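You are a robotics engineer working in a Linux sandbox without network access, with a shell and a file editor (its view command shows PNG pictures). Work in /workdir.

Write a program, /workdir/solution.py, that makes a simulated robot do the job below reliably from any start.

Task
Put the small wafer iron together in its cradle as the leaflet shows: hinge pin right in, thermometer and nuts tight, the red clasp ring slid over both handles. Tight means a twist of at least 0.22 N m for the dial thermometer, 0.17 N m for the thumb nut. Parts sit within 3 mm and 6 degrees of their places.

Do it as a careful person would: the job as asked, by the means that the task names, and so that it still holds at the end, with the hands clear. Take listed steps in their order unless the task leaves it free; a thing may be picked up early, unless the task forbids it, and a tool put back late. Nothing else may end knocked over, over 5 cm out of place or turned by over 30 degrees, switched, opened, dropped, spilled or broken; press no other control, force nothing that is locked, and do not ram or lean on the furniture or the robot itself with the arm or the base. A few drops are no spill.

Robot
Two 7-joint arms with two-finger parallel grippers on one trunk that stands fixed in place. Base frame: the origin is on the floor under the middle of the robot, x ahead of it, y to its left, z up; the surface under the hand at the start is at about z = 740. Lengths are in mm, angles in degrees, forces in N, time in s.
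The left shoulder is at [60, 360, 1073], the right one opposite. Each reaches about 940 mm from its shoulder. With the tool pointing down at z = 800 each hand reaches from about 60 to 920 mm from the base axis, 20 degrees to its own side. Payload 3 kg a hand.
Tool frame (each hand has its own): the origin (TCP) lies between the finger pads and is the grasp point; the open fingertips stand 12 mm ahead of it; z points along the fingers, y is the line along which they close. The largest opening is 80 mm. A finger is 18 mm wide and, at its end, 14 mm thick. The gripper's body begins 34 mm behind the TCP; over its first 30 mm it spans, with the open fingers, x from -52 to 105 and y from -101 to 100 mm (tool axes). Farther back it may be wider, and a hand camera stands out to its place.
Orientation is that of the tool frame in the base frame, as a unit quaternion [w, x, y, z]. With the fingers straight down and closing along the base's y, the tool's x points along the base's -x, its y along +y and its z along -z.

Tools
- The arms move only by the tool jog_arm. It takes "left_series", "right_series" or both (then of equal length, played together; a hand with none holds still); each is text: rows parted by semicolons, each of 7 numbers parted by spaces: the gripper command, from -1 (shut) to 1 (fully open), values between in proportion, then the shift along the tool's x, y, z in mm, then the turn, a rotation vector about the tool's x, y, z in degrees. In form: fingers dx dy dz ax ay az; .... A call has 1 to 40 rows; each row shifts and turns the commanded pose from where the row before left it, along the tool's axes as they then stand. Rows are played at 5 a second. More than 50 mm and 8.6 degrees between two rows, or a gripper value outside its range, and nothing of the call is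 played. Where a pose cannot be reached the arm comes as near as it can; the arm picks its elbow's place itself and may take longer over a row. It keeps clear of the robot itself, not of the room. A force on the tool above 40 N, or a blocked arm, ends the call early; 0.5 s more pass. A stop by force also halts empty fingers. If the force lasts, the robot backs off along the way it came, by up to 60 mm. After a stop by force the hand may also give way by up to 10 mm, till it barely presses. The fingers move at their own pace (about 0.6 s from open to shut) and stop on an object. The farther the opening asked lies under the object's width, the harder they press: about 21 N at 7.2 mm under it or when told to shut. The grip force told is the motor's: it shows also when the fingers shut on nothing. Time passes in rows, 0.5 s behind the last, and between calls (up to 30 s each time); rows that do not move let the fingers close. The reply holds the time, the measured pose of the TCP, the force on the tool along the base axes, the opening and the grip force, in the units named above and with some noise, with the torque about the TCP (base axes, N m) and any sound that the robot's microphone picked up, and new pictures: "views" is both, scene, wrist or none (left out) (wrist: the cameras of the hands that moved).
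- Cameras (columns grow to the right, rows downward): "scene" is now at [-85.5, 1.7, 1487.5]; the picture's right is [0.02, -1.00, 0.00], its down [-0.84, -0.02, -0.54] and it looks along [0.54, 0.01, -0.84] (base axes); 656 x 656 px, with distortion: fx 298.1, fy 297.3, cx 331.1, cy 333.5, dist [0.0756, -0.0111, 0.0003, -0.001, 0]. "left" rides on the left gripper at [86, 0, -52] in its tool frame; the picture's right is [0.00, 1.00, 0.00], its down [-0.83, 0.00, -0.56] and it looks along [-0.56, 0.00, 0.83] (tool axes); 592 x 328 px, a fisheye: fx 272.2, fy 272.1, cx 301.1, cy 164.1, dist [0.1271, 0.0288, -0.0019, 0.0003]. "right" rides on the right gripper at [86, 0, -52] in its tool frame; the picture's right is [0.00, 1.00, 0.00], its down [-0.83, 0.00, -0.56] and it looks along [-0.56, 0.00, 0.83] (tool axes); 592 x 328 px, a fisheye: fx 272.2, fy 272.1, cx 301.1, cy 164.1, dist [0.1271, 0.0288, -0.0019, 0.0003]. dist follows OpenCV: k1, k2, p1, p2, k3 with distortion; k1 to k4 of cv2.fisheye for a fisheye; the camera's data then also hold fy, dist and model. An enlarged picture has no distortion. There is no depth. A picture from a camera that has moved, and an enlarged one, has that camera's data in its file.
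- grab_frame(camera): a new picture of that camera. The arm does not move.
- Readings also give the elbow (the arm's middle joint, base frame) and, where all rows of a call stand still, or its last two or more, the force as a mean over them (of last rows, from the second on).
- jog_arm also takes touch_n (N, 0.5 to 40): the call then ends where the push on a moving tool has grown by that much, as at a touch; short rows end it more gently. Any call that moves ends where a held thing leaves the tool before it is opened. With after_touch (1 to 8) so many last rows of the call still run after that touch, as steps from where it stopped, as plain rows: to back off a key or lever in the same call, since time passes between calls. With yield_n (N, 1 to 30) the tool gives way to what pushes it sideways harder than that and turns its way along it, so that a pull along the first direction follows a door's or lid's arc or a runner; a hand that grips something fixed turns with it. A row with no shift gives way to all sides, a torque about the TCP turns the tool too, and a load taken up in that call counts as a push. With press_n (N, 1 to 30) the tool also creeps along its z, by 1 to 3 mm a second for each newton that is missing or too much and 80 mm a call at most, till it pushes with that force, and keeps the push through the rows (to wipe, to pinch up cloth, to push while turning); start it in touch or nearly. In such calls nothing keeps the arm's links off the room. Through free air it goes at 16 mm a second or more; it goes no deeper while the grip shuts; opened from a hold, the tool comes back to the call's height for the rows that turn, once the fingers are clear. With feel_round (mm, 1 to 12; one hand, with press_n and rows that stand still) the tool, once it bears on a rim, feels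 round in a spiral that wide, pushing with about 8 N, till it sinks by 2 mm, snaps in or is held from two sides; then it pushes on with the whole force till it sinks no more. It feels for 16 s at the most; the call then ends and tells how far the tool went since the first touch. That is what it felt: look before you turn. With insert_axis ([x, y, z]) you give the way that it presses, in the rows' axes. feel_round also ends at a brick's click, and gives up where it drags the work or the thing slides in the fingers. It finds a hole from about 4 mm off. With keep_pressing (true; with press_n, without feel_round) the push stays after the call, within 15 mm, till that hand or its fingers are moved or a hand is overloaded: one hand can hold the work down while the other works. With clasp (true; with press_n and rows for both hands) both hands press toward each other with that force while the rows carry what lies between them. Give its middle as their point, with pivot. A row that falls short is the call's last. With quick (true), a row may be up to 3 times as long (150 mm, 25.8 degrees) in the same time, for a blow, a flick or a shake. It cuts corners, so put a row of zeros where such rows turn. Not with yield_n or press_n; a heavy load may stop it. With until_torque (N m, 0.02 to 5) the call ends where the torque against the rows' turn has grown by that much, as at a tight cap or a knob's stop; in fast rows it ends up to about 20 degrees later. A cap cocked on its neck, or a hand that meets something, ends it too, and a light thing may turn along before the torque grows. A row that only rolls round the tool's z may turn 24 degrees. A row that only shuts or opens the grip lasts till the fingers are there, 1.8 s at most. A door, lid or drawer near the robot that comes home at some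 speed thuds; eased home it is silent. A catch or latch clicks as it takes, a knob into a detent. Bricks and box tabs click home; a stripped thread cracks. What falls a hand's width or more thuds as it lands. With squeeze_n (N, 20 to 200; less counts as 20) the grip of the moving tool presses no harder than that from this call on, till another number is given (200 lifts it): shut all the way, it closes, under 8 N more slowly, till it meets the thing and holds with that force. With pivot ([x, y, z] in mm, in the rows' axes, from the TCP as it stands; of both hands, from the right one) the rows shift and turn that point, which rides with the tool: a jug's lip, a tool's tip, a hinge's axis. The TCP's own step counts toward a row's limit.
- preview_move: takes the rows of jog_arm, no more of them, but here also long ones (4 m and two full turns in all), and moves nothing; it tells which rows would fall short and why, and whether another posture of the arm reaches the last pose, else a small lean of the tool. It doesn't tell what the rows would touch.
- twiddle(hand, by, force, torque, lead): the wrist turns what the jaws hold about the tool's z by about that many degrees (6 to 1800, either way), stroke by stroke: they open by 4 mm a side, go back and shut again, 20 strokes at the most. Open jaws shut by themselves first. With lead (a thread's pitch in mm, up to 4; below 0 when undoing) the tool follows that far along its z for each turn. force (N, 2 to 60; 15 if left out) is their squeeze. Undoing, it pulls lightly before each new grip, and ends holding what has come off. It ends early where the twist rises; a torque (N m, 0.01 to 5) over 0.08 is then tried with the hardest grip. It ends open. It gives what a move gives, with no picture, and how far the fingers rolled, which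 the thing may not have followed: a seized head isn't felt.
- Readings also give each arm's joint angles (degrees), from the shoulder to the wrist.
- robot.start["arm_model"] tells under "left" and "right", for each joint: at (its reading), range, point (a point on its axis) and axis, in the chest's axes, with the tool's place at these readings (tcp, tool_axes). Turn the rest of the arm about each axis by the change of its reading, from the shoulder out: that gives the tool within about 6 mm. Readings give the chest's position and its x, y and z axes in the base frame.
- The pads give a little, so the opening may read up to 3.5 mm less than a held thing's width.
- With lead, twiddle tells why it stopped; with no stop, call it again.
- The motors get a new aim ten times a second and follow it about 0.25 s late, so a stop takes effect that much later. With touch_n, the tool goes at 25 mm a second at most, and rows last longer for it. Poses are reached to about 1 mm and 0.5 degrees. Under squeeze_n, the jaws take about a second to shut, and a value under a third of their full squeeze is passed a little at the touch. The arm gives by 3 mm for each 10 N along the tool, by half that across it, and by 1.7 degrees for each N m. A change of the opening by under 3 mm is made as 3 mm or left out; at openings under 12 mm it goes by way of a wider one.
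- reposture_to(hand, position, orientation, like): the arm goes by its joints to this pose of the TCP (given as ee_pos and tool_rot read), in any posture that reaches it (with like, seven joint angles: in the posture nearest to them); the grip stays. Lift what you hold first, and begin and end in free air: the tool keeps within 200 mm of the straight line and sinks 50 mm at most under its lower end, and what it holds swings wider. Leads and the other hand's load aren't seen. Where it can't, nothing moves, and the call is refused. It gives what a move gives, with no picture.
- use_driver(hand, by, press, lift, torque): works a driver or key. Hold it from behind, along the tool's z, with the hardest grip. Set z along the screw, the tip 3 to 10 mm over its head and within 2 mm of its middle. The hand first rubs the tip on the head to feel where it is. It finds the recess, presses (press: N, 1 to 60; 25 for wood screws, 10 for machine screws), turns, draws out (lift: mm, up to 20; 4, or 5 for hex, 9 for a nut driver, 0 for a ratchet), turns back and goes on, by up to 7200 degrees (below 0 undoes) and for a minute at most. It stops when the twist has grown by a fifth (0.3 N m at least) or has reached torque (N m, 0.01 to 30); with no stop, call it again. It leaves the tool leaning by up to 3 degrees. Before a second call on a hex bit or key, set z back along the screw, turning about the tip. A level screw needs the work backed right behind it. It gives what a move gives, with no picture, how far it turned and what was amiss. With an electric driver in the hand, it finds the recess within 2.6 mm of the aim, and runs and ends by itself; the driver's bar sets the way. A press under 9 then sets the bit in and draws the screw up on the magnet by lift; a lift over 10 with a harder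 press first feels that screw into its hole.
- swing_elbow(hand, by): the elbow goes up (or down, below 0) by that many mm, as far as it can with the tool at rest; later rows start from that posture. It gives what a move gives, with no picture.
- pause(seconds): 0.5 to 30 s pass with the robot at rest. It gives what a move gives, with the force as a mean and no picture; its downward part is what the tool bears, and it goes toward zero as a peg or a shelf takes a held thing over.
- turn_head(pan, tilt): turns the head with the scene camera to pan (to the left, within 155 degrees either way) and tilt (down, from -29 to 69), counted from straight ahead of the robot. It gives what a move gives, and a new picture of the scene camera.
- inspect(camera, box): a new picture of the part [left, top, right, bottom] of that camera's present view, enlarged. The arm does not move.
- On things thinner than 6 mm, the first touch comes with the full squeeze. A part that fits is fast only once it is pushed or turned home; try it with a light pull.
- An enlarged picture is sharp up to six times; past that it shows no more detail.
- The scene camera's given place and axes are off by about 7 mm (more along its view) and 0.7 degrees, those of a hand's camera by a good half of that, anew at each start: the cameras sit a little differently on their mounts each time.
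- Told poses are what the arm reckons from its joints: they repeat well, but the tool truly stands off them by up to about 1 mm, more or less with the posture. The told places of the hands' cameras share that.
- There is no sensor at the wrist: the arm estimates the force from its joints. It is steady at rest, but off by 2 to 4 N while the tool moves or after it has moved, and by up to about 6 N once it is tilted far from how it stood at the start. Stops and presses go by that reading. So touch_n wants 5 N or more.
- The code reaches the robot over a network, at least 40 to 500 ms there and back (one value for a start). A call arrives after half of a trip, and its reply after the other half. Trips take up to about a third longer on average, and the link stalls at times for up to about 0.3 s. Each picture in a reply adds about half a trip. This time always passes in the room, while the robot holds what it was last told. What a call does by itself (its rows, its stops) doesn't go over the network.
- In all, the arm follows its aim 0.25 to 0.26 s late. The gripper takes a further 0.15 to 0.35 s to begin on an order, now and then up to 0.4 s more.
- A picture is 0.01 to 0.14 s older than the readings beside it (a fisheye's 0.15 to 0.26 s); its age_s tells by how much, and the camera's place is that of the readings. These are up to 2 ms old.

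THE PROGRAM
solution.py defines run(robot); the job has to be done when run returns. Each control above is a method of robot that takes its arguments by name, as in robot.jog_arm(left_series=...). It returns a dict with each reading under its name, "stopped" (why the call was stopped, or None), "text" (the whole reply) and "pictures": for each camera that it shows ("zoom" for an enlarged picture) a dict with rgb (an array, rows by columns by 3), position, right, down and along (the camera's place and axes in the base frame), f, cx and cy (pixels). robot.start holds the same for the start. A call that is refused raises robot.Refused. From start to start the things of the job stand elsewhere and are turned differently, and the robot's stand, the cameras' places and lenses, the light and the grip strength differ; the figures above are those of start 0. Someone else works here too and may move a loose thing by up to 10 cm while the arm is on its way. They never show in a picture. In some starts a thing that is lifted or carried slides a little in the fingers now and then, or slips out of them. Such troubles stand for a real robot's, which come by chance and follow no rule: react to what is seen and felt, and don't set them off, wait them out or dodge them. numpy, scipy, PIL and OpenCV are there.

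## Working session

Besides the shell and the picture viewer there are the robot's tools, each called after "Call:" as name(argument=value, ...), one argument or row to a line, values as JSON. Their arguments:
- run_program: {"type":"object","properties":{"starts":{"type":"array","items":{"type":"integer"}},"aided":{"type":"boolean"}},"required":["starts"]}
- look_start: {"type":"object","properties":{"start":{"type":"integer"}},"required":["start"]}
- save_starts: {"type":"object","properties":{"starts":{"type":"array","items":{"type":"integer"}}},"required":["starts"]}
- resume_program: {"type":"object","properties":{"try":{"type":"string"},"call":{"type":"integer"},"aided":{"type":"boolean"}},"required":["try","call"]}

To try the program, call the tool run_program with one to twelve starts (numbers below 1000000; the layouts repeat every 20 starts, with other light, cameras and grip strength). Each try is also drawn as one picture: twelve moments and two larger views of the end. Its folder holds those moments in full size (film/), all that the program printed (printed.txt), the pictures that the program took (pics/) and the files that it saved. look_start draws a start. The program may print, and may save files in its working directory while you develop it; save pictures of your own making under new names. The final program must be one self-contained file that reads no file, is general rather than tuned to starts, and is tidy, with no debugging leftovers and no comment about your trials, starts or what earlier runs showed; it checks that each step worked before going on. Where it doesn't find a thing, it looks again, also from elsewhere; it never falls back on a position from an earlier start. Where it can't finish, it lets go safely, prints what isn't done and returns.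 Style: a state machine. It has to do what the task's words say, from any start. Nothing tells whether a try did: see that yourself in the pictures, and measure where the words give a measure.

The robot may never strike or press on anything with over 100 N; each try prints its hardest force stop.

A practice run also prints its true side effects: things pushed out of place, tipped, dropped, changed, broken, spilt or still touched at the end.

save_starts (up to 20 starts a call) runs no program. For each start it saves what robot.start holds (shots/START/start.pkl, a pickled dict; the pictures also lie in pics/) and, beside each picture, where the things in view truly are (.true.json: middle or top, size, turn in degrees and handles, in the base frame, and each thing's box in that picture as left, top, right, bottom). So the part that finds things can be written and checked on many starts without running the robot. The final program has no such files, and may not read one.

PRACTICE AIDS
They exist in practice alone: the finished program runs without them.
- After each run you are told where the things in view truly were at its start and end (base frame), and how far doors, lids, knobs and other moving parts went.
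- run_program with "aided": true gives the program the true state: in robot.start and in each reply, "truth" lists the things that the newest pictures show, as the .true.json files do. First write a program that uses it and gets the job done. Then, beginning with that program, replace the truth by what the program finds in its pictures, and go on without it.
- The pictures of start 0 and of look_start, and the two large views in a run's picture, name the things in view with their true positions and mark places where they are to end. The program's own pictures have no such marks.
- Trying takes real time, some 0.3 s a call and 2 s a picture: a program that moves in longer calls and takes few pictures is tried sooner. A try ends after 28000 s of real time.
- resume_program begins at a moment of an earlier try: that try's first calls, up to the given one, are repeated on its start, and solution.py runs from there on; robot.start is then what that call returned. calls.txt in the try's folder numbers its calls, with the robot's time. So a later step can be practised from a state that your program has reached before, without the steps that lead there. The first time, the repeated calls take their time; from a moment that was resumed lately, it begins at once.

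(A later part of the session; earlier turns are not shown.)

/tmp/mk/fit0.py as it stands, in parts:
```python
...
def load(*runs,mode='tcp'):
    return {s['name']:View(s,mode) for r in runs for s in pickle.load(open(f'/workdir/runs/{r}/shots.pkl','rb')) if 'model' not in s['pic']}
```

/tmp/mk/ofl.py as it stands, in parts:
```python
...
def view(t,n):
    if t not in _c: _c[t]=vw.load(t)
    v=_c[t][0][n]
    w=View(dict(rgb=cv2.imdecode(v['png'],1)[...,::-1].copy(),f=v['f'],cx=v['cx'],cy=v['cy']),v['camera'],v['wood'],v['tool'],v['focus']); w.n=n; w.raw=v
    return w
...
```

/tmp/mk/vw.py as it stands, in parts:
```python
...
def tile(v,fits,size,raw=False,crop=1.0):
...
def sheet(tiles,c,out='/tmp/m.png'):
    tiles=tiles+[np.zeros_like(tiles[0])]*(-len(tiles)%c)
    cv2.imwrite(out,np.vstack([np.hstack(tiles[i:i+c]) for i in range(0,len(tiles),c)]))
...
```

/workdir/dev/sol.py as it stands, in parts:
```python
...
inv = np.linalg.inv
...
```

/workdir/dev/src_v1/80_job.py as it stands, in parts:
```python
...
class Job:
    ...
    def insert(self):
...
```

```bash
cd /workdir; cat dev/mock.py; timeout 500 python3 dev/mock.py 3 12 2>&1 | tail -20
```

```text
# kinematic mock: true perception, random moves and drops; reports planner troubles and hand collisions
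import sys,traceback; sys.path.insert(0,'/workdir/dev')
import sol,p1
from p1 import *
class Refused(Exception): pass
def trial(s,seed,pm=0.25,pd=0.08,verbose=False):
    rng=np.random.default_rng(1000*seed+s)
    job=truth_job(s); b=job.bench; W=list(b.things); notes=[]; hold=[None]; seated={}
    job.robot=type('R',(),dict(Refused=Refused))()
    def say(*a):
        notes.append(' '.join(map(str,a)))
        if verbose: print(*a)
    def fixed(): return [apply(T,p.cloud) for p,T in b.assembled()+[(LEAFLET,b.leaflet)]]
    def place(part,xy,rest=None,yaw=None,but=None):
        R=pose(turn=(0,0,rng.uniform(0,360) if yaw is None else yaw))@(part.rests[rng.integers(len(part.rests))] if rest is None else rest)
        if part is PIN: R=pose(turn=(0,0,rng.uniform(0,360)))@part.rests[0]
        T=part.lying(R,np.r_[xy,b.level_at(np.r_[xy,0])])
        other=np.concatenate(fixed()+[apply(t.pose,t.part.cloud) for t in W if t.part is not BOARD and t is not but])
        other=other[other[:,2]<T[2,3]+60]
        gap=KDTree(other[:,:2]).query(apply(T,part.cloud)[:,:2])[0].min()
        if len({b.level_at(q) for q in apply(T,part.cloud)[::7]})>1: return None
        return T if gap>GAP and apply(T,part.cloud)[:,0].min()>260 else None
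    def nearest(part,T): return min((t for t in W if t.part is part),key=lambda t:norm(part.middle(t.pose)-part.middle(T)),default=None)
    def rm(t): W[:]=[x for x in W if x is not t]
    def play(arm,poses,**o):
        cloud=np.concatenate(fixed()+[apply(t.pose,t.part.cloud) for t in W])
        for k,T in enumerate(poses):
            st=arm.stretch(T)
            if not 185<st<712: say('STRETCH',state.__name__,round(st),T[:3,3].round())
            if abs(arm.twist_at(T)[0])>160: say('TWIST',state.__name__,arm.twist_at(T)[0].round())
            if state.__name__ not in('push','tighten','line_up') and not o:
                g=clearance(T,hand_boxes(max(arm.width,arm.opening)+3,max(arm.width,arm.opening)),near(cloud,T[:3,3],330))
                if g<=0: say('HIT',state.__name__,job.step and job.step.part.name,T[:3,3].round()); break
            if hold[0] and state.__name__ in('grasp','carry','set_down') and not o and T[2,3]>775 and rng.random()<pd/12:
                part,h=hold[0]; xy=part.middle(T@h)[:2]
                for r in range(5,200,3):
                    P=place(part,xy+rng.normal(0,r,2))
                    if P is not None: break
                W.append(Thing(part,P,1)); hold[0]=None; arm.width=0; arm.aim=arm.tcp=T
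                say('drop',part.name,part.middle(P)[:2].round(),P[2,:3].round()); return 'left the tool'
        arm.aim=arm.tcp=poses[-1]
        if arm.opening>arm.width and not hold[0]: arm.width=arm.opening
    def set_opening(arm,w):
        arm.opening=float(np.clip(w,0,80))
        if w==0:
            arm.width=job.plan.hold.width-0.5
            if state.__name__=='grasp':
                part=job.step.part; t=nearest(part,job.thing.pose)
                if job.step in seated: hold[0]=(part,inv(arm.tcp)@seated.pop(job.step))
                else: hold[0]=(part,inv(arm.tcp)@t.pose); rm(t)
        else:
            arm.width=arm.opening
            if hold[0]:
                part,h=hold[0]; hold[0]=None
                if state.__name__ in('push','tighten'): seated[job.step]=b.seat(job.step)
                else:
                    T=arm.tcp@h; T=min((pose(turn=(0,0,0))@T,),key=id) if job.spot is None else job.spot
                    r=min(part.rests,key=lambda r:min(angle_between(tw[:3,:3]@r[2,:3],T[2,:3]) for tw in part.twins))
                    d=min((tw[:3,:3]@r[2,:3] for tw in part.twins),key=lambda u:-u@T[2,:3])
                    ax=np.cross(T[:3,:3]@d,UP); R=pose(turn=unit(ax)*angle_between(T[:3,:3]@d,UP))@T
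                    m=part.middle(T); W.append(Thing(part,part.lying(R,np.r_[m[:2],b.level_at(m)]),1))
    def feel(arm,goal,force,step=1.5):
        if state.__name__=='push':
            goal=job.short_of_seat(job.step.thread)
        play(arm,arm.way(arm.aim,goal,10,2),touch_n=1); return 0
    def screw(arm,turns,torque):
        arm.aim=arm.tcp=raised(arm.aim,-job.step.thread); 
        b.bases[PLATE]=b.centred[PLATE]@pose(HINGE,(0,0,rng.choice([-2,2])))@pose(-HINGE)
        set_opening(arm,HOLDS[job.step.part][0].width+8); return job.step.thread,'twist'
    class V:
        def __init__(v,point,span,tool=None): v.point,v.span,v.tool=np.array(point),span,tool; v.eye=apply(tool,MOUNT[:3,3]) if tool is not None else None
    def take_stock(self,v,hand=()):
        self.things=[t for t in self.things if norm(t.part.middle(t.pose)-v.point)>v.span/2]
        for t in W:
            if norm(t.part.middle(t.pose)-v.point)<v.span*0.55: self.note(Thing(t.part,t.pose,0.8))
    def fit(part,views,guess,*a,**k):
        if job.step in seated: return guess,0.9
        t=nearest(part,guess)
        return (min((t.pose@tw for tw in part.twins),key=lambda T:norm(rotation_of(inv(T)@guess))),0.9) if t and views and norm(part.middle(t.pose)-part.middle(guess))<10 else (guess,0.1)
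    Arm.play,Arm.set_opening,Arm.feel,Arm.screw=play,set_opening,feel,screw
    Arm.look=lambda arm,p,s:V(p,s,arm.tcp); Arm.settle=lambda arm,g,a:None; Arm.rest=lambda arm:None
    Bench.take_stock=take_stock; sol.refine=fit; sol.examine=fit
    job.head=type('H',(),dict(look=lambda s,p,span:V(p,span+200)))()
    Job.sight=lambda *a:True; Job.gauge=lambda s:None; Job.sight_tips=lambda s:0
    Job.locate=lambda s,v:(b.seat(s.step),0.9 if s.step in seated else 0)
    for a in job.arms: a.width=a.opening=80
    state=job.choose; n=0; t0=time.time(); moved=0
    while state and n<400:
        n+=1
        if state==job.grasp and job.step not in seated and rng.random()<pm and moved<3:
            t=nearest(job.step.part,job.thing.pose)
            for _ in range(50):
                T=shifted(nudged(t.pose,np.r_[0,0,0,0,0,rng.uniform(-30,30)]),rng.uniform(40,100)*heading(rng.uniform(0,360)))
                P=place(t.part,t.part.middle(T)[:2],T if abs(t.pose[2,:3]).max()>0.999 else None,0,t)
                if P is not None: rm(t); W.append(Thing(t.part,P,1)); moved+=1; say('move',t.part.name,t.part.middle(P)[:2].round()); break
        if state==job.set_down: say('relay',job.step.part.name,f'{job.plan.price:.0f}',job.plan.hold.width,[] if job.spot is None else (job.spot[:2,3].round(),job.spot[2,:3].round(1)))
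        if verbose: print('==',state.__name__,job.step and job.step.part.name)
        try: nxt=state()
        except (Trouble,Refused) as e:
            if 'has been moved' not in str(e) and 'left the tool' not in str(e): say('!!',state.__name__,e)
            if 'no hand' in str(e): pickle.dump(([apply(T,p.cloud) for p,T in b.assembled()+[(LEAFLET,b.leaflet)]]+[apply(t.pose,t.part.cloud) for t in W],job.thing.pose),open(f'/tmp/nohand_{s}_{seed}.pkl','wb')); job.setbacks[job.step]+=4
            nxt=job.after(state,e)
        except Exception: say('EXC',traceback.format_exc()[-700:]); break
        state=nxt
    ok=all(st.done for st in b.steps)
    print(s,seed,'OK' if ok else 'FAIL',f'{time.time()-t0:.0f}s','; '.join(dict.fromkeys(notes))[:1200],flush=True)
    return job
GAP=12
sol.print=lambda *a:None
if __name__=='__main__':
    seed=int(sys.argv[1])
    for s in sys.argv[2:]:
        if s!='-v': trial(int(s),seed,verbose='-v' in sys.argv,**(dict(pm=0,pd=0) if seed==0 else {}))
12 3 FAIL 7s move spacer [429. -79.]; EXC l, self.boxes(), self.bench.cloud()), **pace)
    ~~~~~~~~~~~~~^^^^^^^^^^^^^^^^^^^^^^^^^^^^^^^^^^^^^^^^^^^^^^^^^^^^^^^^^^^^^^^^^^^^^^^
  File "/workdir/dev/sol.py", line 775, in move
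    stopped = self.play(poses + poses[-1:])
  File "/workdir/dev/mock.py", line 40, in play
    say('drop',part.name,part.middle(P)[:2].round(),P[2,:3].round()); return 'left the tool'
                         ~~~~~~~~~~~^^^
  File "/workdir/dev/sol.py", line 251, in middle
    return apply(T, self.centre)
  File "/workdir/dev/sol.py", line 49, in apply
    return np.asarray(points, float) @ T[:3, :3].T + T[:3, 3]
                                       ~^^^^^^^^
TypeError: 'NoneType' object is not subscriptable
```

```bash
cd /workdir; grep -n -E "==|track|gauge|trouble|best" runs/030_start57/log.txt | sed -n '/carry hinge pin/,/choose hinge pin/p' | cut -c1-170 | head -40; echo; grep -B12 -A12 "stuck" runs/030_start70/log.txt | cut -c1-250
```

```text
98:== carry hinge pin (call 81)
100:    gauge hinge pin [32] [ 0.  -0.3  0.3] [-0.   0.1  0.1] 0.75
101:    track lower half [33] [-5.35  0.29 -0.06] [-0.  -0.  -0.8] 0.37 0.2s
102:!! trouble the seat of the hinge pin is not in sight
103:== recover hinge pin (call 84)
104:== carry hinge pin (call 86)
106:    gauge hinge pin [34] [-0.   0.1 -0. ] [-0.   0.  -0.1] 0.71
107:    track lower half [35] [-5.64  0.64  0.01] [ 0.   -0.   -0.96] 0.34 0.2s
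108:!! trouble the seat of the hinge pin is not in sight
109:== recover hinge pin (call 89)
110:== set_down hinge pin (call 91)
115:== choose hinge pin (call 95)
131:== carry hinge pin (call 107)
133:    gauge hinge pin [40] [-0.8 -0.8  0.7] [ 0.  -0.7  0.8] 0.79
134:    track lower half [41] [-5.64  0.61 -0.  ] [ 0.   -0.   -0.97] 0.34 0.2s
135:!! trouble the seat of the hinge pin is not in sight
136:== recover hinge pin (call 110)
138:== carry hinge pin (call 113)
140:    gauge hinge pin [42] [ 0.1  0.2 -0. ] [ 0.   0.1 -0.2] 0.73
141:    track lower half [43] [-0.1  -0.06  0.05] [0.01 0.   0.  ] 0.41 0.2s
146:== push hinge pin (call 119)
150:== check hinge pin (call 123)
151:    track lower half [44] [ 0.44 -0.    0.04] [ 0.    0.   -0.99] 0.67 0.2s
153:    best hinge pin [44] [586.2 220.  784.9] z [ 1.   -0.01  0.01] 0.93 of [0.93 0.92 0.92] [1.1 0.6]
154:== choose hinge pin (call 124)

== carry thermometer (call 128)
  #129 t=263 r n23 [695.1  74.5 864.7] err [-0.49  0.1   0.1 ] [-0.1  0.2  0.1] F [-0.4  0.6 -0.9] T [-0.14 -0.05 -0.03] w 42.3 40.1 
    gauge thermometer [47] [-0.6  0.1 -6.7] [ 0.2 10.  -0.3] 0.61
    track upper plate [48] [ 3.08 -1.62 -0.13] [-0.03 -0.   -0.43] 0.59 0.5s
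    fit upper plate [48] [-0.03  0.07  0.    0.   -0.    0.  ] 0.53
  #132 t=266 r n6 [695.5  73.1 843.8] err [ 0.53 -0.17  0.81] [-0.1 -0.1  0. ] F [ 0.5 -0.4  0.8] T [-0.09 -0.09  0.  ] w 42.3 39.9 
  #133 t=267 r n3 [695.2  73.2 843.8] err [ 0.23 -0.07  0.81] [-0.2 -0.   0.1] F [-0.9  0.2  1.9] T [-0.21 -0.05 -0.01] w 42.3 39.5 
== push thermometer (call 133)
  #134 t=269 r n18 {'touch_n': 7.0} [695.1  73.  843.7] err [ 0.13 -0.27 27.71] [-0.2  0.  -0.1] F [-0.9  0.   1.1] T [-0.18 -0.04 -0.13] w 42.3 40.1 stopped in row 5 (right hand): the force on the tool changed by as much as was asked; the commanded 
  #135 t=271 r n19 {'touch_n': 20} [695.1  72.9 843.6] err [ 0.13 -0.37 27.61] [ 0.1 -0.2  0.1] F [0.9 0.5 0.4] T [-0.1   0.07 -0.12] w 42.3 40.0 stopped in row 10 (right hand): the force on the tool changed by as much as was asked; the commanded pos
  #136 t=279 r n5 {'press_n': 12, 'feel_round': 2.5, 'insert_axis': [0.4229028852941918, -0.0053022390188440256, 0.9061594980306913]} [692.   71.3 838.5] err [-2.97 -1.97 -5.1 ] [-0.5 -0.3 -0.1] F [0.6 0.4 1.2] T [-0.05 -0.01 -0.04] w 42.3 39.7 the r
  #137 t=280 r n16 {'touch_n': 7.0} [692.   71.3 838.5] err [ 0.    0.   22.51] [ 0. -0. -0.] F [0.4 0.4 0.8] T [-0.08  0.03 -0.02] w 42.3 39.3 stopped in row 5 (right hand): the force on the tool changed by as much as was asked; the commanded pose n
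!! trouble the thermometer stuck 13 mm short
== recover thermometer (call 137)
  #140 t=284 r n3 [691.7  71.5 845.4] err [-0.3   0.2  -0.59] [ 0. -0. -0.] F [-0.4  0.1 -1.8] T [ 0.02 -0.08 -0.1 ] w 42.3 39.8 
== carry thermometer (call 140)
  #141 t=285 r n4 [695.8  73.5 858.4] err [0.83 0.23 0.41] [ 0.1  0.1 -0.1] F [ 0.  -0.5 -1. ] T [-0.06 -0.08 -0.04] w 42.3 39.8 
    gauge thermometer [49] [ 3.1 -0.   7.7] [-0.2 14.3  0.4] 0.73
    track upper plate [50] [ 1.46 -0.19 -0.21] [-0.   -0.01 -0.31] 0.55 0.5s
    fit upper plate [50] [-0.03  0.08  0.01  0.   -0.   -0.  ] 0.51
  #144 t=288 r n5 [691.5  71.  850.7] err [-0.91 -0.43  0.04] [-0.2 -0.1 -0. ] F [-0.1 -1.  -0.2] T [-0.04 -0.09  0.08] w 42.3 39.7 
  #145 t=289 r n3 [692.8  71.1 850.8] err [ 0.39 -0.33  0.14] [-0.2 -0.1 -0. ] F [-1.   0.2 -1.1] T [-0.09 -0.12 -0.11] w 42.3 39.6 
  #146 t=290 r n3 [692.7  71.1 851.2] err [ 0.29 -0.33  0.54] [-0.2 -0.1 -0. ] F [-0.8  1.9 -1.8] T [-0.18 -0.13 -0.09] w 42.3 39.8 
  #147 t=292 r n3 [692.3  71.4 851.2] err [-0.11 -0.03  0.54] [-0.2 -0.1 -0. ] F [-0.4  0.1 -1.2] T [ 0.01 -0.1   0.  ] w 42.3 39.2 
== push thermometer (call 147)
--
    plan clasp ring 0.4s right 7.6 open 37.6 take [ 691. -172.  790.] yaw 90 sw [ -0. -15.] put [ 691. -169.  789.] yaw 90 sw [  0. -15.]
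== grasp clasp ring (call 338)
  #339 t=1117 r n4 [ 690.4 -184.2  833. ] err [-0.35 -0.35 -0.6 ] [0.  0.  0.1] F [ 0.3  1.5 -0.6] T [-0.18 -0.05  0.03] w 37.3 0.1 
    fit clasp ring [103] [-0.37 -1.39 -0.06  0.   -0.    0.07] 0.83
  #341 t=1118 r n3 [ 690.5 -181.4  820.7] err [ 0.11  0.48 -0.28] [0.  0.  0.1] F [ 0.7 -0.6  0.9] T [-0.05  0.03 -0.08] w 37.3 0.1 
  #342 t=1121 r n13 {'touch_n': 8} [ 690.3 -173.7  790.6] err [-0.05 -0.1   0.53] [0.  0.  0.1] F [-0.1 -0.4  0.8] T [-0.07 -0.01  0.14] w 37.3 0.1 
  #343 t=1123 r n1 [ 690.4 -173.8  790.7] err [ 0.05 -0.2   0.63] [0.  0.  0.1] F [-0.1 -0.7  0.7] T [-0.06 -0.02  0.1 ] w 23.0 41.2 
== push clasp ring (call 343)
  #344 t=1125 r n10 {'touch_n': 15} [ 690.6 -173.6  790.9] err [  0.37 -14.41   0.83] [-0.5  0.2 -0.2] F [ 0.  -2.7  0.9] T [-0.09  0.01  0.08] w 23.0 40.7 stopped in row 7 (right hand): the force on the tool changed by as much as was asked; the comm
  #345 t=1127 r n10 {'touch_n': 20} [ 690.9 -173.5  791.3] err [  0.67 -14.31   1.23] [-0.2  0.3 -0.3] F [-0.1 -2.9  0.3] T [-0.16 -0.05 -0.07] w 23.0 40.8 stopped in row 9 (right hand): the force on the tool changed by as much as was asked; the comm
  #346 t=1144 r n5 {'press_n': 12, 'feel_round': 2.5, 'insert_axis': [-0.9659193361401189, 0.0036364960953630524, 0.2588177195765008]} [ 694.5 -173.5  792.8] err [4.15 0.   2.73] [-0.8  1.   0.4] F [-1.3 -7.6 -3.5] T [-0.32 -0.02 -0.03] w 23.0 40.8 t
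  #347 t=1146 r n10 {'touch_n': 15} [ 694.5 -173.5  792.8] err [  0.12 -14.51   0.  ] [-0.2 -0.1 -0.3] F [ 1.5 -2.6 -1.4] T [-0.2   0.02  0.13] w 23.0 41.1 stopped in row 7 (right hand): the force on the tool changed by as much as was asked; the comm
!! trouble the clasp ring stuck 5 mm short
== recover clasp ring (call 347)
  #350 t=1151 r n10 [ 695.1 -208.2  796.7] err [0.4  0.84 3.8 ] [ 0.2 -0.2  0.1] F [ 1.3  0.1 -0.7] T [-0.15  0.08 -0.04] w 23.0 40.9 
== set_down clasp ring (call 350)
  #351 t=1153 r n8 [ 691.1 -172.3  814.1] err [ 0.39 -0.1  -1.03] [ 0.1  0.1 -0. ] F [ 0.4 -1.6  1.4] T [ 0.05 -0.01  0.06] w 23.0 41.3 
  #352 t=1154 r n18 {'touch_n': 6} [ 691.  -172.4  814.2] err [ 0.29 -0.2  27.07] [0.2 0.  0.1] F [ 1.2 -1.3  0.1] T [ 0.01 -0.02  0.  ] w 23.0 41.3 stopped in row 4 (right hand): the force on the tool changed by as much as was asked; the commanded p
  #353 t=1156 r n1 [ 690.9 -172.4  813.9] err [-0.2 -0.1 -0.3] [0.3 0.1 0.1] F [ 1.4 -1.4 -1. ] T [-0.02  0.08  0.02] w 29.9 0.1 
  #354 t=1158 r n6 [ 690.4 -184.1  856.8] err [-0.74 -0.15 -0.87] [0.2 0.  0.1] F [-0.7  0.2 -1.7] T [-0.08 -0.13 -0.1 ] w 29.9 0.1 
== choose clasp ring (call 354)
== review hinge pin (call 354)
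  #355 t=1162 r n20 [ 300.5 -700.9 1048.8] err [ 0.5 -0.9 -1.2] [ 0.1  0.2 -0.1] F [ 2.   0.1 -0.9] T [-0.21  0.15 -0.03] w 29.9 0.1 
== check hinge pin (call 355)
  #356 t=1167 l n21 [703.4 134.2 912.7] err [-0.36 -0.06  0.81] [ 0.  -0.2  0.2] F [-2.7  0.4  1. ] T [-0.25 -0.29 -0.02] w 21.4 0.0 
```

```bash
cd /workdir; sed -n '/== line_up/,$p' runs/030_start70/log.txt | grep -v "^    plan" | sed -E 's/T \[[^]]*\]//; s/stopped in row ([0-9]+) \([a-z]* hand\): the force on the tool changed.*/TOUCH \1/' | tr -s ' ' | cut -c1-210 | head -120
```

```text
== line_up clasp ring (call 297)
 #298 t=1028 l n21 [ 301. 700.8 1050.6] err [1. 0.8 0.6] [-0.1 0.2 -0.1] F [-3. -0.5 0. ] w 21.4 0.1 
 #299 t=1034 r n21 [ 690.2 -190.6 823.9] err [-0.61 0.07 -0.34] [ 0.1 -0.1 0. ] F [-0.3 0.2 -2. ] w 46.0 0.1 
 track upper plate [92] [-0.45 -2.21 0.24] [-0.01 0.01 -1.17] 0.7 0.6s
 fit upper plate [92] [-0.02 -0.05 -0. -0. -0. 0. ] 0.73
 track lower half [92] [2.15 0.06 0.06] [ 0.01 -0.01 -0.92] 0.63 0.2s
 fit lower half [92] [-0. -0.02 -0. 0. -0. -0. ] 0.64
 #301 t=1036 r n2 [ 690.7 -190.4 824.8] err [0.3 0.39 0.23] [ 0.1 -0.1 0.1] F [-0.4 -0.6 -1.7] w 46.0 0.0 
 #302 t=1040 r n19 {'touch_n': 8} [ 690.9 -178.8 781.1] err [0.33 0.35 0. ] [ 0.1 -0.1 0.1] F [-1. -0.4 -0.3] w 46.0 0.0 
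 #303 t=1042 r n1 [ 690.8 -178.9 781.1] err [0.23 0.25 0. ] [ 0.1 -0.1 0.1] F [-1. -0.3 0.9] w 15.9 41.1 
 #304 t=1043 r n1 [ 690.8 -178.9 781.1] err [0.23 0.25 0. ] [ 0.1 -0.1 0.3] F [-1.2 -0.1 -0.1] w 21.9 0.1 
 #305 t=1045 r n6 [ 691.1 -190.6 824.5] err [ 0.7 0.19 -0.07] [ 0.1 -0.1 0.1] F [ 0.3 -0.1 -0.7] w 21.9 0.0 
 track upper plate [93] [-2.31 -1.79 0.29] [-0.04 0.01 0.06] 0.71 0.5s
 fit upper plate [93] [-0.04 0.04 0. -0. -0. -0. ] 0.79
 track lower half [93] [2.5 0.49 0.02] [-0.01 -0. -0.88] 0.62 0.2s
 fit lower half [93] [ 0.02 0.09 -0. -0. 0. 0. ] 0.57
== choose clasp ring (call 306)
== measure clasp ring (call 306)
 #307 t=1050 r n15 [ 366.8 -309.8 919.8] err [-0.2 -0.5 0.08] [ 0.1 0. -0.1] F [ 0.8 -0.5 -0.7] w 21.9 0.0 
 stock 94 0.4s parts board(507,-233 0.50) clasp ring(410,-306 0.71)
 #309 t=1052 r n8 [ 411.9 -306.2 840.8] err [0.22 0.45 0.17] [ 0. 0.1 -0.2] F [ 0.4 0.3 -0.6] w 21.9 0.0 
 #311 t=1056 r n13 [ 411.2 -304.6 840.5] err [-0.3 -0.3 -0.13] [0.1 0.1 0.1] F [ 1.8 -0.5 -1. ] w 21.9 0.1 
 best clasp ring [95, 96] [ 409.5 -305.5 747. ] z [-0. -0. 1.] 0.97 of [0.97 0.96 0.96] 
== grasp clasp ring (call 312)
 #313 t=1066 r n12 [ 453.8 -308.8 791.9] err [0.02 0.01 0.52] [-0.1 0.1 -0.1] F [ 0. 0.9 -0.4] w 38.0 0.0 
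 fit clasp ring [97] [ 0. 0.24 0.05 -0. -0. 0.13] 0.87
 #315 t=1067 r n3 [ 444.7 -307.6 781.9] err [ 0.08 0.19 -0.34] [-0. 0.1 -0.1] F [ 0.2 1.1 -1.6] w 38.0 0.2 
 #316 t=1070 r n13 {'touch_n': 8} [ 422.9 -305.8 759.6] err [ 0.85 0.34 -0.01] [-0. 0.1 -0.1] F [ 1.1 0. -0.2] w 38.0 0.1 
 #317 t=1072 r n1 [ 422.9 -306.2 759.6] err [ 0.85 -0.06 -0.01] [-0. 0.1 -0.1] F [1.2 0.1 0.1] w 23.0 40.6 
 #318 t=1074 r n7 [ 422.6 -306.3 784.2] err [ 0.55 -0.16 -0.41] [-0. 0.1 -0.1] F [ 0.4 1.2 -2.2] w 23.0 41.3 
== carry clasp ring (call 318)
 #319 t=1080 r n31 [ 690.8 -195. 828.2] err [0.35 0.88 0.29] [-0.1 0.1 0.1] F [ 0.1 0.6 -0.3] w 23.0 41.7 
 gauge clasp ring [98] [0.1 0.5 0.3] [ 0. -1.1 0.2] 0.9
 track upper plate [99] [0.14 0.36 0.41] [ 0.05 0.01 -0.45] 0.61 0.6s
 fit upper plate [99] [-0.03 0.09 -0.05 0. -0. -0. ] 0.73
 #322 t=1084 r n8 [ 690.5 -215.6 792.2] err [-0.39 -0.58 0.23] [-0.2 0.2 0.1] F [-1.5 -0.9 -0.3] w 23.0 40.8 
 #323 t=1085 r n3 [ 690.5 -215.5 792.1] err [-0.39 -0.48 0.13] [-0.2 0.2 0.1] F [-0.4 -1.3 -1.6] w 23.0 41.2 
 #324 t=1086 r n3 [ 691.5 -215.8 791.9] err [ 0.61 -0.78 -0.07] [-0.2 0.2 0.1] F [ 0.4 -0.9 -1.5] w 23.0 41.2 
 #325 t=1088 r n3 [ 690.6 -215.9 791.9] err [-0.29 -0.88 -0.07] [-0.2 0.2 0.1] F [ 1.1 -0.5 -2. ] w 23.0 41.0 
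== push clasp ring (call 325)
 #326 t=1095 r n32 {'touch_n': 15} [ 691.2 -177.9 793.2] err [ 0.05 -9.88 1.23] [-0.2 0.1 -0.3] F [ 0.6 -1.9 -1.5] w 23.0 41.3 TOUCH 32
 #327 t=1096 r n1 [ 691.2 -177.8 793.3] err [0.1 0.1 1.33] [-0.1 0.2 -0.2] F [ 0.4 0.1 -0.6] w 29.9 0.0 
 #328 t=1098 r n6 [ 690.7 -208.4 825.2] err [-0.22 0.68 0.78] [-0.3 0.2 -0.2] F [-0.5 -0.4 -1.7] w 29.9 0.1 
== check clasp ring (call 328)
 track upper plate [100] [0.23 2.13 0.39] [ 0.01 0.02 -0.25] 0.45 0.6s
 fit upper plate [100] [ 0.3 -0.01 -0.05 0. -0. 0. ] 0.61
 best clasp ring [100] [ 691. -167.4 778.1] z [-0.01 -1. -0.01] 0.87 of [0.86 0.86 0.82] [3.4 1. ]
== grasp clasp ring (call 329)
 #330 t=1102 r n7 [ 691.1 -185.8 833.1] err [ 0.33 -0.79 0.22] [-0.1 -0.2 -0. ] F [-0.2 0.1 -0.7] w 38.0 0.0 
 fit clasp ring [101] [-0.1 0.48 0.02 0. 0. -0.02] 0.89
 #332 t=1104 r n3 [ 690.1 -180.6 820.3] err [-0.6 0.57 -0.04] [-0. -0.2 -0. ] F [ 1. 0. -0.2] w 38.0 0.1 
 #333 t=1107 r n13 {'touch_n': 8} [ 690.2 -172.6 789.4] err [-0.6 0.28 -0.03] [-0. -0.2 -0. ] F [ 0.4 -0.9 -0.1] w 38.0 0.0 
 #334 t=1108 r n1 [ 690.3 -172.6 790. ] err [-0.5 0.28 0.57] [-0. -0.2 -0. ] F [ 0.3 -0.2 0.5] w 23.2 41.0 
== push clasp ring (call 334)
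 #335 t=1110 r n9 {'touch_n': 15} [ 690.6 -172.4 790.2] err [ -0.22 -12.71 0.77] [-0.5 0. -0.1] F [ 0. -2.1 0.2] w 23.2 41.0 TOUCH 7
 #336 t=1112 r n1 [ 690.5 -172.3 790.1] err [-0.3 0.1 0.67] [0. 0. 0.] F [0.1 0. 0.3] w 29.2 0.0 
 #337 t=1113 r n6 [ 690.5 -183.4 834.2] err [-0.16 0.65 1.3 ] [0. 0. 0.] F [ 0.2 1.6 -0.2] w 29.2 0.1 
== check clasp ring (call 337)
 track upper plate [102] [-3.27 3.03 0.38] [-0.05 -0. 0.35] 0.6 0.5s
 fit upper plate [102] [ 0.05 0.08 0.01 -0. -0. -0. ] 0.65
 best clasp ring [102] [ 690.7 -166.7 779.1] z [ 0. -1. -0.01] 0.86 of [0.86 0.84 0.84] [3.7 1. ]
== grasp clasp ring (call 338)
 #339 t=1117 r n4 [ 690.4 -184.2 833. ] err [-0.35 -0.35 -0.6 ] [0. 0. 0.1] F [ 0.3 1.5 -0.6] w 37.3 0.1 
 fit clasp ring [103] [-0.37 -1.39 -0.06 0. -0. 0.07] 0.83
 #341 t=1118 r n3 [ 690.5 -181.4 820.7] err [ 0.11 0.48 -0.28] [0. 0. 0.1] F [ 0.7 -0.6 0.9] w 37.3 0.1 
 #342 t=1121 r n13 {'touch_n': 8} [ 690.3 -173.7 790.6] err [-0.05 -0.1 0.53] [0. 0. 0.1] F [-0.1 -0.4 0.8] w 37.3 0.1 
 #343 t=1123 r n1 [ 690.4 -173.8 790.7] err [ 0.05 -0.2 0.63] [0. 0. 0.1] F [-0.1 -0.7 0.7] w 23.0 41.2 
== push clasp ring (call 343)
 #344 t=1125 r n10 {'touch_n': 15} [ 690.6 -173.6 790.9] err [ 0.37 -14.41 0.83] [-0.5 0.2 -0.2] F [ 0. -2.7 0.9] w 23.0 40.7 TOUCH 7
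 #345 t=1127 r n10 {'touch_n': 20} [ 690.9 -173.5 791.3] err [ 0.67 -14.31 1.23] [-0.2 0.3 -0.3] F [-0.1 -2.9 0.3] w 23.0 40.8 TOUCH 9
 #346 t=1144 r n5 {'press_n': 12, 'feel_round': 2.5, 'insert_axis': [-0.9659193361401189, 0.0036364960953630524, 0.2588177195765008]} [ 694.5 -173.5 792.8] err [4.15 0. 2.73] [-0.8 1. 0.4] F [-1.3 -7.6 -3.5] w 
 #347 t=1146 r n10 {'touch_n': 15} [ 694.5 -173.5 792.8] err [ 0.12 -14.51 0. ] [-0.2 -0.1 -0.3] F [ 1.5 -2.6 -1.4] w 23.0 41.1 TOUCH 7
!! trouble the clasp ring stuck 5 mm short
== recover clasp ring (call 347)
 #350 t=1151 r n10 [ 695.1 -208.2 796.7] err [0.4 0.84 3.8 ] [ 0.2 -0.2 0.1] F [ 1.3 0.1 -0.7] w 23.0 40.9 
== set_down clasp ring (call 350)
 #351 t=1153 r n8 [ 691.1 -172.3 814.1] err [ 0.39 -0.1 -1.03] [ 0.1 0.1 -0. ] F [ 0.4 -1.6 1.4] w 23.0 41.3 
 #352 t=1154 r n18 {'touch_n': 6} [ 691. -172.4 814.2] err [ 0.29 -0.2 27.07] [0.2 0. 0.1] F [ 1.2 -1.3 0.1] w 23.0 41.3 TOUCH 4
 #353 t=1156 r n1 [ 690.9 -172.4 813.9] err [-0.2 -0.1 -0.3] [0.3 0.1 0.1] F [ 1.4 -1.4 -1. ] w 29.9 0.1 
 #354 t=1158 r n6 [ 690.4 -184.1 856.8] err [-0.74 -0.15 -0.87] [0.2 0. 0.1] F [-0.7 0.2 -1.7] w 29.9 0.1 
== choose clasp ring (call 354)
== review hinge pin (call 354)
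 #355 t=1162 r n20 [ 300.5 -700.9 1048.8] err [ 0.5 -0.9 -1.2] [ 0.1 0.2 -0.1] F [ 2. 0.1 -0.9] w 29.9 0.1 
== check hinge pin (call 355)
 #356 t=1167 l n21 [703.4 134.2 912.7] err [-0.36 -0.06 0.81] [ 0. -0.2 0.2] F [-2.7 0.4 1. ] w 21.4 0.0 
 track lower half [104] [ 1.21 1.74 -0.07] [-0.01 0. 0.43] 0.54 0.2s
 fit lower half [104] [-0.09 -0.01 -0. -0. 0. -0. ] 0.55
 best hinge pin [104] [686.6 171.6 784.4] z [1. 0.01 0. ] 0.89 of [0.85 0.85 0.35] [-0.5 0.7]
== choose hinge pin (call 357)
 #358 t=1174 l n21 [ 300.1 699.9 1048.7] err [ 0.1 -0.1 -1.3] [ 0.2 -0.1 -0. ] F [-3.6 0.6 0.9] w 21.4 0.1 
== measure clasp ring (call 358)
 #359 t=1178 r n19 [ 648.2 -171.8 977. ] err [0.36 0.86 1.68] [ 0.1 0.2 -0.3] F [ 0.9 -0.4 1. ] w 29.9 0.1 
 stock 105 0.3s parts board(507,-233 0.38) clasp ring(691,-166 0.72)
 #361 t=1181 r n8 [ 692.6 -167.5 896. ] err [-0.2 -0.39 -0.23] [ 0.2 0.3 -0.1] F [0.4 0.1 0.4] w 29.9 0.2 
 #363 t=1184 r n13 [ 692.5 -164.2 895.8] err [ 0.05 0.57 -0.43] [ 0.1 0.4 -0.2] F [ 1.2 -0.7 -0.2] w 29.9 0.0 
 best clasp ring [106, 107] [ 690.9 -163.2 802.3] z [0. 1. 0.] 0.82 of [0.82 0.82 0.82] 
== grasp clasp ring (call 364)
 #365 t=1193 r n10 [ 690.5 -182.3 861.8] err [-0.31 -0.29 0.31] [ 0.3 0. -0.2] F [ 1.2 -0.2 0.1] w 38.0 0.0 
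 fit clasp ring [108] [-0.04 -0.52 0.01 -0. -0. -0.17] 0.87
 #367 t=1194 r n3 [ 690.8 -178.8 848.8] err [ 0.06 0.36 -0.14] [ 0.4 -0. -0.1] F [-0.1 -0.1 1.1] w 38.0 0.0 
 #368 t=1198 r n13 {'touch_n': 8} [ 691.3 -170.7 818.8] err [0.51 0.18 0.77] [0.2 0.1 0. ] F [ 0.7 -0.1 -0.1] w 38.0 0.1 
 #369 t=1199 r n1 [ 691.3 -170.8 818.7] err [0.51 0.08 0.67] [ 0.2 -0. -0.1] F [ 0.9 -0.2 0.1] w 23.0 41.3 
 #370 t=1201 r n7 [ 691.2 -170.8 844.3] err [0.41 0.08 1.27] [ 0.2 -0. -0.1] F [ 0.5 -0.7 -0.9] w 23.0 41.0 
== carry clasp ring (call 370)
 #371 t=1202 r n4 [ 690.6 -183.7 836. ] err [-0.31 -0. -0.48] [ 0.3 -0. -0.4] F [ 0.4 -0.3 0.2] w 23.0 40.5 
 gauge clasp ring [109] [0.2 0.4 0.3] [-0. 0.3 0.1] 0.91
 track upper plate [110] [-0.24 2.43 0.07] [0.01 0. 0.22] 0.73 0.4s
 fit upper plate [110] [ 0.03 -0.31 -0.01 0. 0. 0. ] 0.8
 #374 t=1206 r n9 [ 693.3 -207.3 794.4] err [-0.5 0.75 0.01] [-0. 0. -0.3] F [ 0.7 -1.1 0.1] w 23.0 40.8 
 #375 t=1207 r n3 [ 694. -207.8 794.5] err [0.2 0.25 0.11] [-0. 0. -0.3] F [1.1 0.3 1.1] w 23.0 41.3 
== push clasp ring (call 375)
 #376 t=1214 r n32 {'touch_n': 15} [ 694.3 -172.3 794.3] err [ 0.78 -11.24 -0.09] [-0.2 0.2 -0.4] F [ 1.5 -2. -0.6] w 23.0 40.9 TOUCH 30
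 #377 t=1215 r n1 [ 694.4 -172.4 794.3] err [ 0.81 -0.1 -0.09] [0.3 0.3 0. ] F [ 0.8 -0.9 -1.5] w 29.9 0.0 
 #378 t=1217 r n6 [ 693.7 -184.1 837.6] err [ 0.06 0.07 -0.2 ] [0.3 0.3 0. ] F [ 0.1 -1.3 -0.4] w 29.9 0.1 
== check clasp ring (call 378)
 track upper plate [111] [-2.69 1.68 0.19] [-0.02 -0.01 0.81] 0.76 0.4s
 fit upper plate [111] [ 0.03 -0.07 0.01 -0. -0. 0. ] 0.78
 best clasp ring [111] [ 693.7 -166. 777.8] z [ 0.02 -1. -0.02] 0.88 of [0.87 0.87 0.86] [1.5 0.4]
== choose clasp ring (call 379)
== review hinge pin (call 379)
```

```bash
cd /workdir; python3 dev/vw.py 030_start57 33 35 43 44 030_start70 47 49 -c 3 -s 500
```

```text
(no output)
```

View /tmp/m.png

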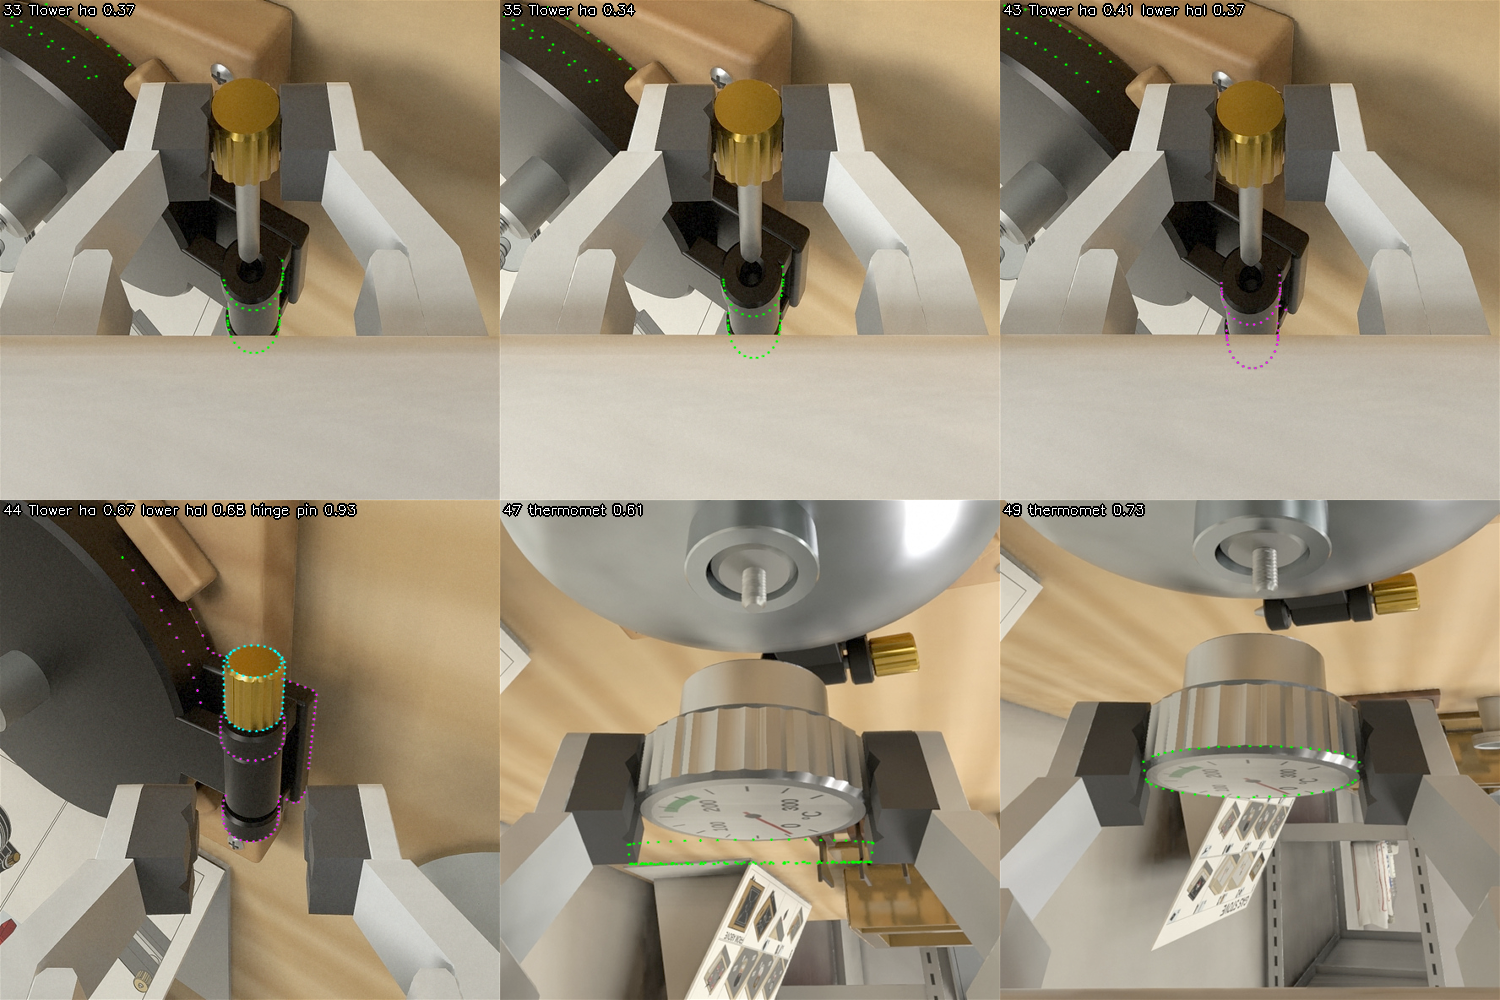

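```bash
cd /workdir; python3 dev/vw.py 030_start70 93 100 102 103 110 111 -c 3 -s 500 -z 0.8; grep -h -E "best clasp ring.*\] \[[-0-9. ]+\]$" runs/029*/log.txt runs/030*/log.txt | sed -E 's/.*\] (0\.[0-9]+) of .*\] \[/\1 [/' | paste -s -d' '
```

```text
0.87 [1.6 0.4] 0.91 [1.  0.2] 0.91 [4.2 0.4] 0.87 [2.7 0.3] 0.95 [1.9 0.3] 0.89 [2.7 1. ] 0.84 [0.7 0.4] 0.9 [1.4 0.7] 0.92 [1.  0.7] 0.87 [1.5 0.1] 0.87 [1.3 0.2] 0.85 [1.3 0.5] 0.86 [2.7 0.8] 0.82 [1.2 0.6] 0.87 [1.8 0.2] 0.86 [2.3 0.6] 0.84 [1.5 0.3] 0.87 [3.4 1. ] 0.86 [3.7 1. ] 0.88 [1.5 0.4]
```

View /tmp/m.png

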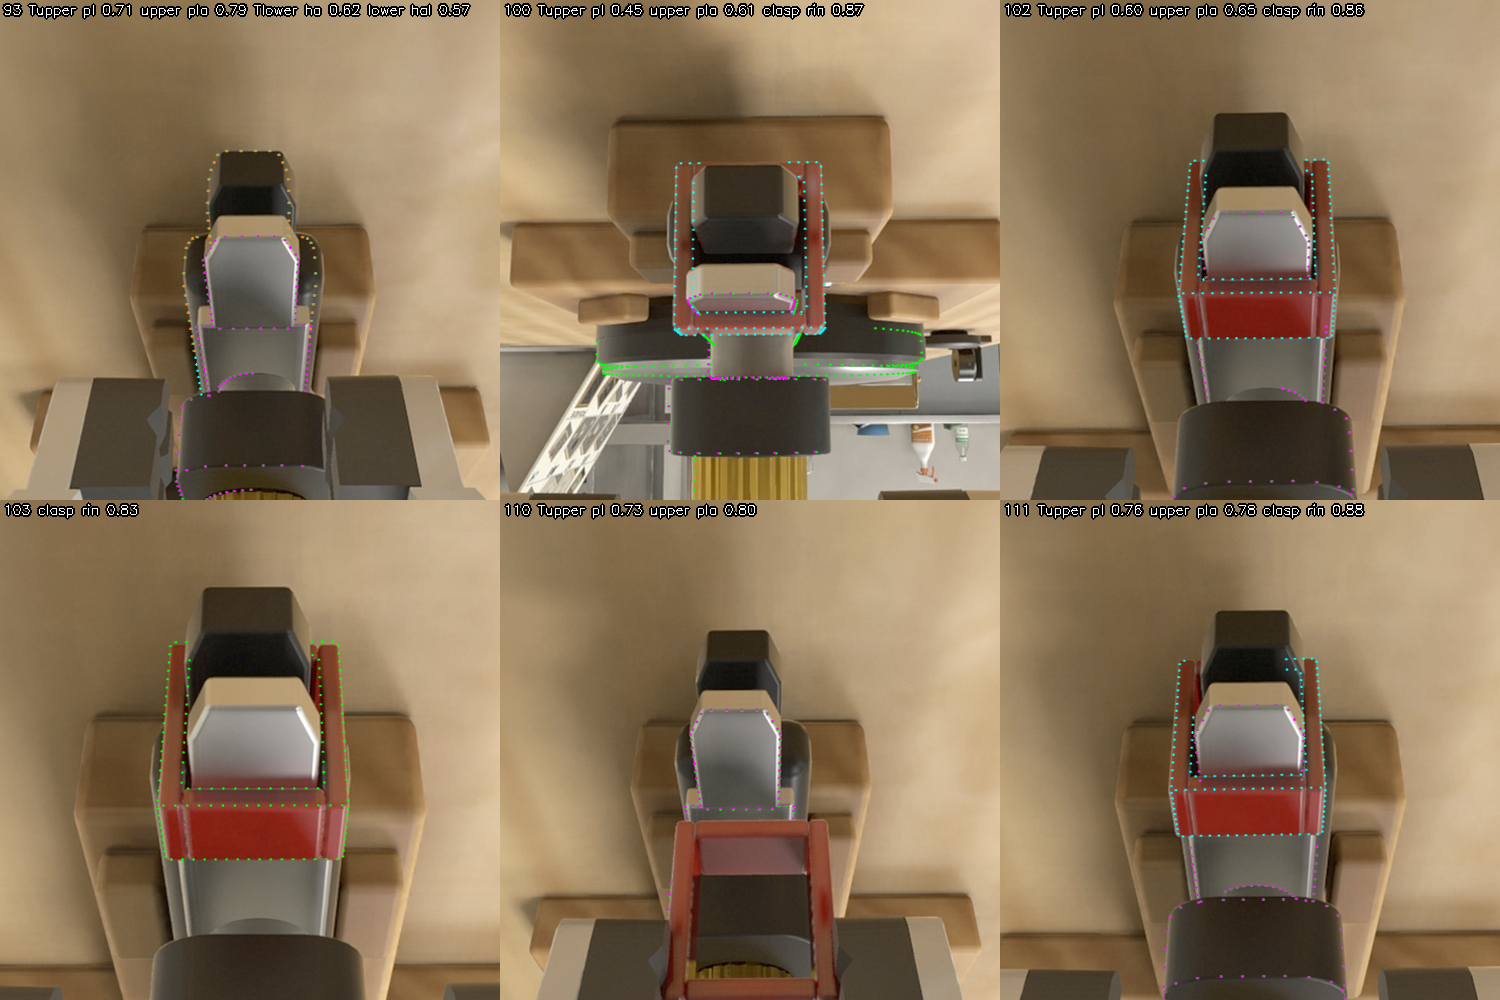

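```bash
cd /workdir; ls shots/0 shots/0/pics runs/026_start22 runs/026_start22/film | head -50; python3 -c "
import json
d=json.load(open('shots/0/pics/000_scene.true.json'))
for x in (d if isinstance(d,list) else d.items()): print(str(x)[:260])
" | head -30
```

```text
runs/026_start22:
calls.txt
film
film.png
fits.pkl
log.txt
pics
printed.txt
snap
solution.py
views.pkl

runs/026_start22/film:
00_0s.png
01_37s.png
02_64s.png
03_108s.png
04_143s.png
05_222s.png
06_302s.png
07_532s.png
08_668s.png
09_970s.png
10_1190s.png
11_1431s.png

shots/0:
pics
start.pkl

shots/0/pics:
000_left.json
000_left.png
000_left.true.json
000_right.json
000_right.png
000_right.true.json
000_scene.json
000_scene.png
000_scene.true.json
('time_s', 0.0)
('things', [{'name': 'upper baking plate', 'centre': [404.0, 263.0, 766.0], 'size': [368.0, 143.0, 51.0], 'yaw': 86.0, 'tilt': 0, 'foot_top_z': [740.0, 791.0], 'box': [192, 309, 313, 351]}, {'name': 'hinge pin', 'centre': [424.0, -180.0, 756.0], 'size': [15.0,
```

```bash
cd /workdir; cat > dev/c6.py <<'EOF'
import sys; sys.path.insert(0,'/workdir/dev')
from ofl import *
v=view('030_start57',33); n=len(v.rgb); print(n,v.f,v.centre)
cam=inv(v.tool)@v.camera
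for row in (335/500*n,):
    ray=cam[:3,:3]@np.r_[(np.array([n/2,row])-v.centre)/v.f,1]
    print(cam[:3,3],ray,[ (cam[:3,3]+ray*(z-cam[2,3])/ray[2]).round(1) for z in (-34,-38,-42)], np.degrees(np.arctan2(ray[2],-ray[0])))
tiles=[]
for t,n in (('030_start70',47),('030_start70',49),('030_start70',44),('030_start70',45),('030_start70',46),('030_start71',53)):
    tiles.append(vw.tile(view(t,n).raw,[],500,True))
vw.sheet(tiles,3)
EOF
python3 dev/c6.py; grep -h "gauge thermometer" runs/029*/log.txt runs/030*/log.txt | tr -s ' ' | paste - - | head -20
```

```text
592 562.1786292290981 [302.5 -59.4]
[ 86.58   1.8  -55.2 ] [-1.23 -0.01  0.37] [array([ 15.2,   1.1, -34. ]), array([ 28.7,   1.2, -38. ]), array([ 42.1,   1.4, -42. ])] 16.53845081157205
 gauge thermometer [47] [-0.2 0.4 0.8] [ 0.1 1.2 -0. ] 0.57	 gauge thermometer [42] [-0.2 0.4 0.9] [ 0.1 1.5 -0. ] 0.56
 gauge thermometer [42] [-0.3 0.3 0.5] [0. 1.6 0. ] 0.53	 gauge thermometer [54] [-0.2 0. 0.5] [-0. 1.3 0. ] 0.49
 gauge thermometer [42] [-0. 0.3 0.7] [-0.1 -0. 0.1] 0.69	 gauge thermometer [42] [-3.1 0.3 2.2] [ 0.1 0.7 -0.1] 0.63
 gauge thermometer [49] [-0.1 0.3 0.8] [-0. 0.1 -0. ] 0.72	 gauge thermometer [46] [ 0. -0.3 0.4] [-0.1 0.2 -0. ] 0.59
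 gauge thermometer [46] [-0. -0. 0.7] [-0.1 0.1 -0. ] 0.7	 gauge thermometer [42] [-0.3 0.2 1. ] [ 0. 1.8 -0. ] 0.61
 gauge thermometer [45] [-0.2 0.7 0.9] [ 0.2 -0.5 0. ] 0.67	 gauge thermometer [56] [0.1 0.5 0.7] [ 0.1 -0.1 -0. ] 0.64
 gauge thermometer [50] [ 0. 0.4 -0.1] [0. 0.1 0. ] 0.69	 gauge thermometer [46] [0.1 0.1 0.7] [-0. 0.1 0. ] 0.73
 gauge thermometer [56] [-0.2 -0.2 0.6] [-0.1 1. -0. ] 0.54	 gauge thermometer [47] [-0.6 0.1 -6.7] [ 0.2 10. -0.3] 0.61
 gauge thermometer [49] [ 3.1 -0. 7.7] [-0.2 14.3 0.4] 0.73	
```

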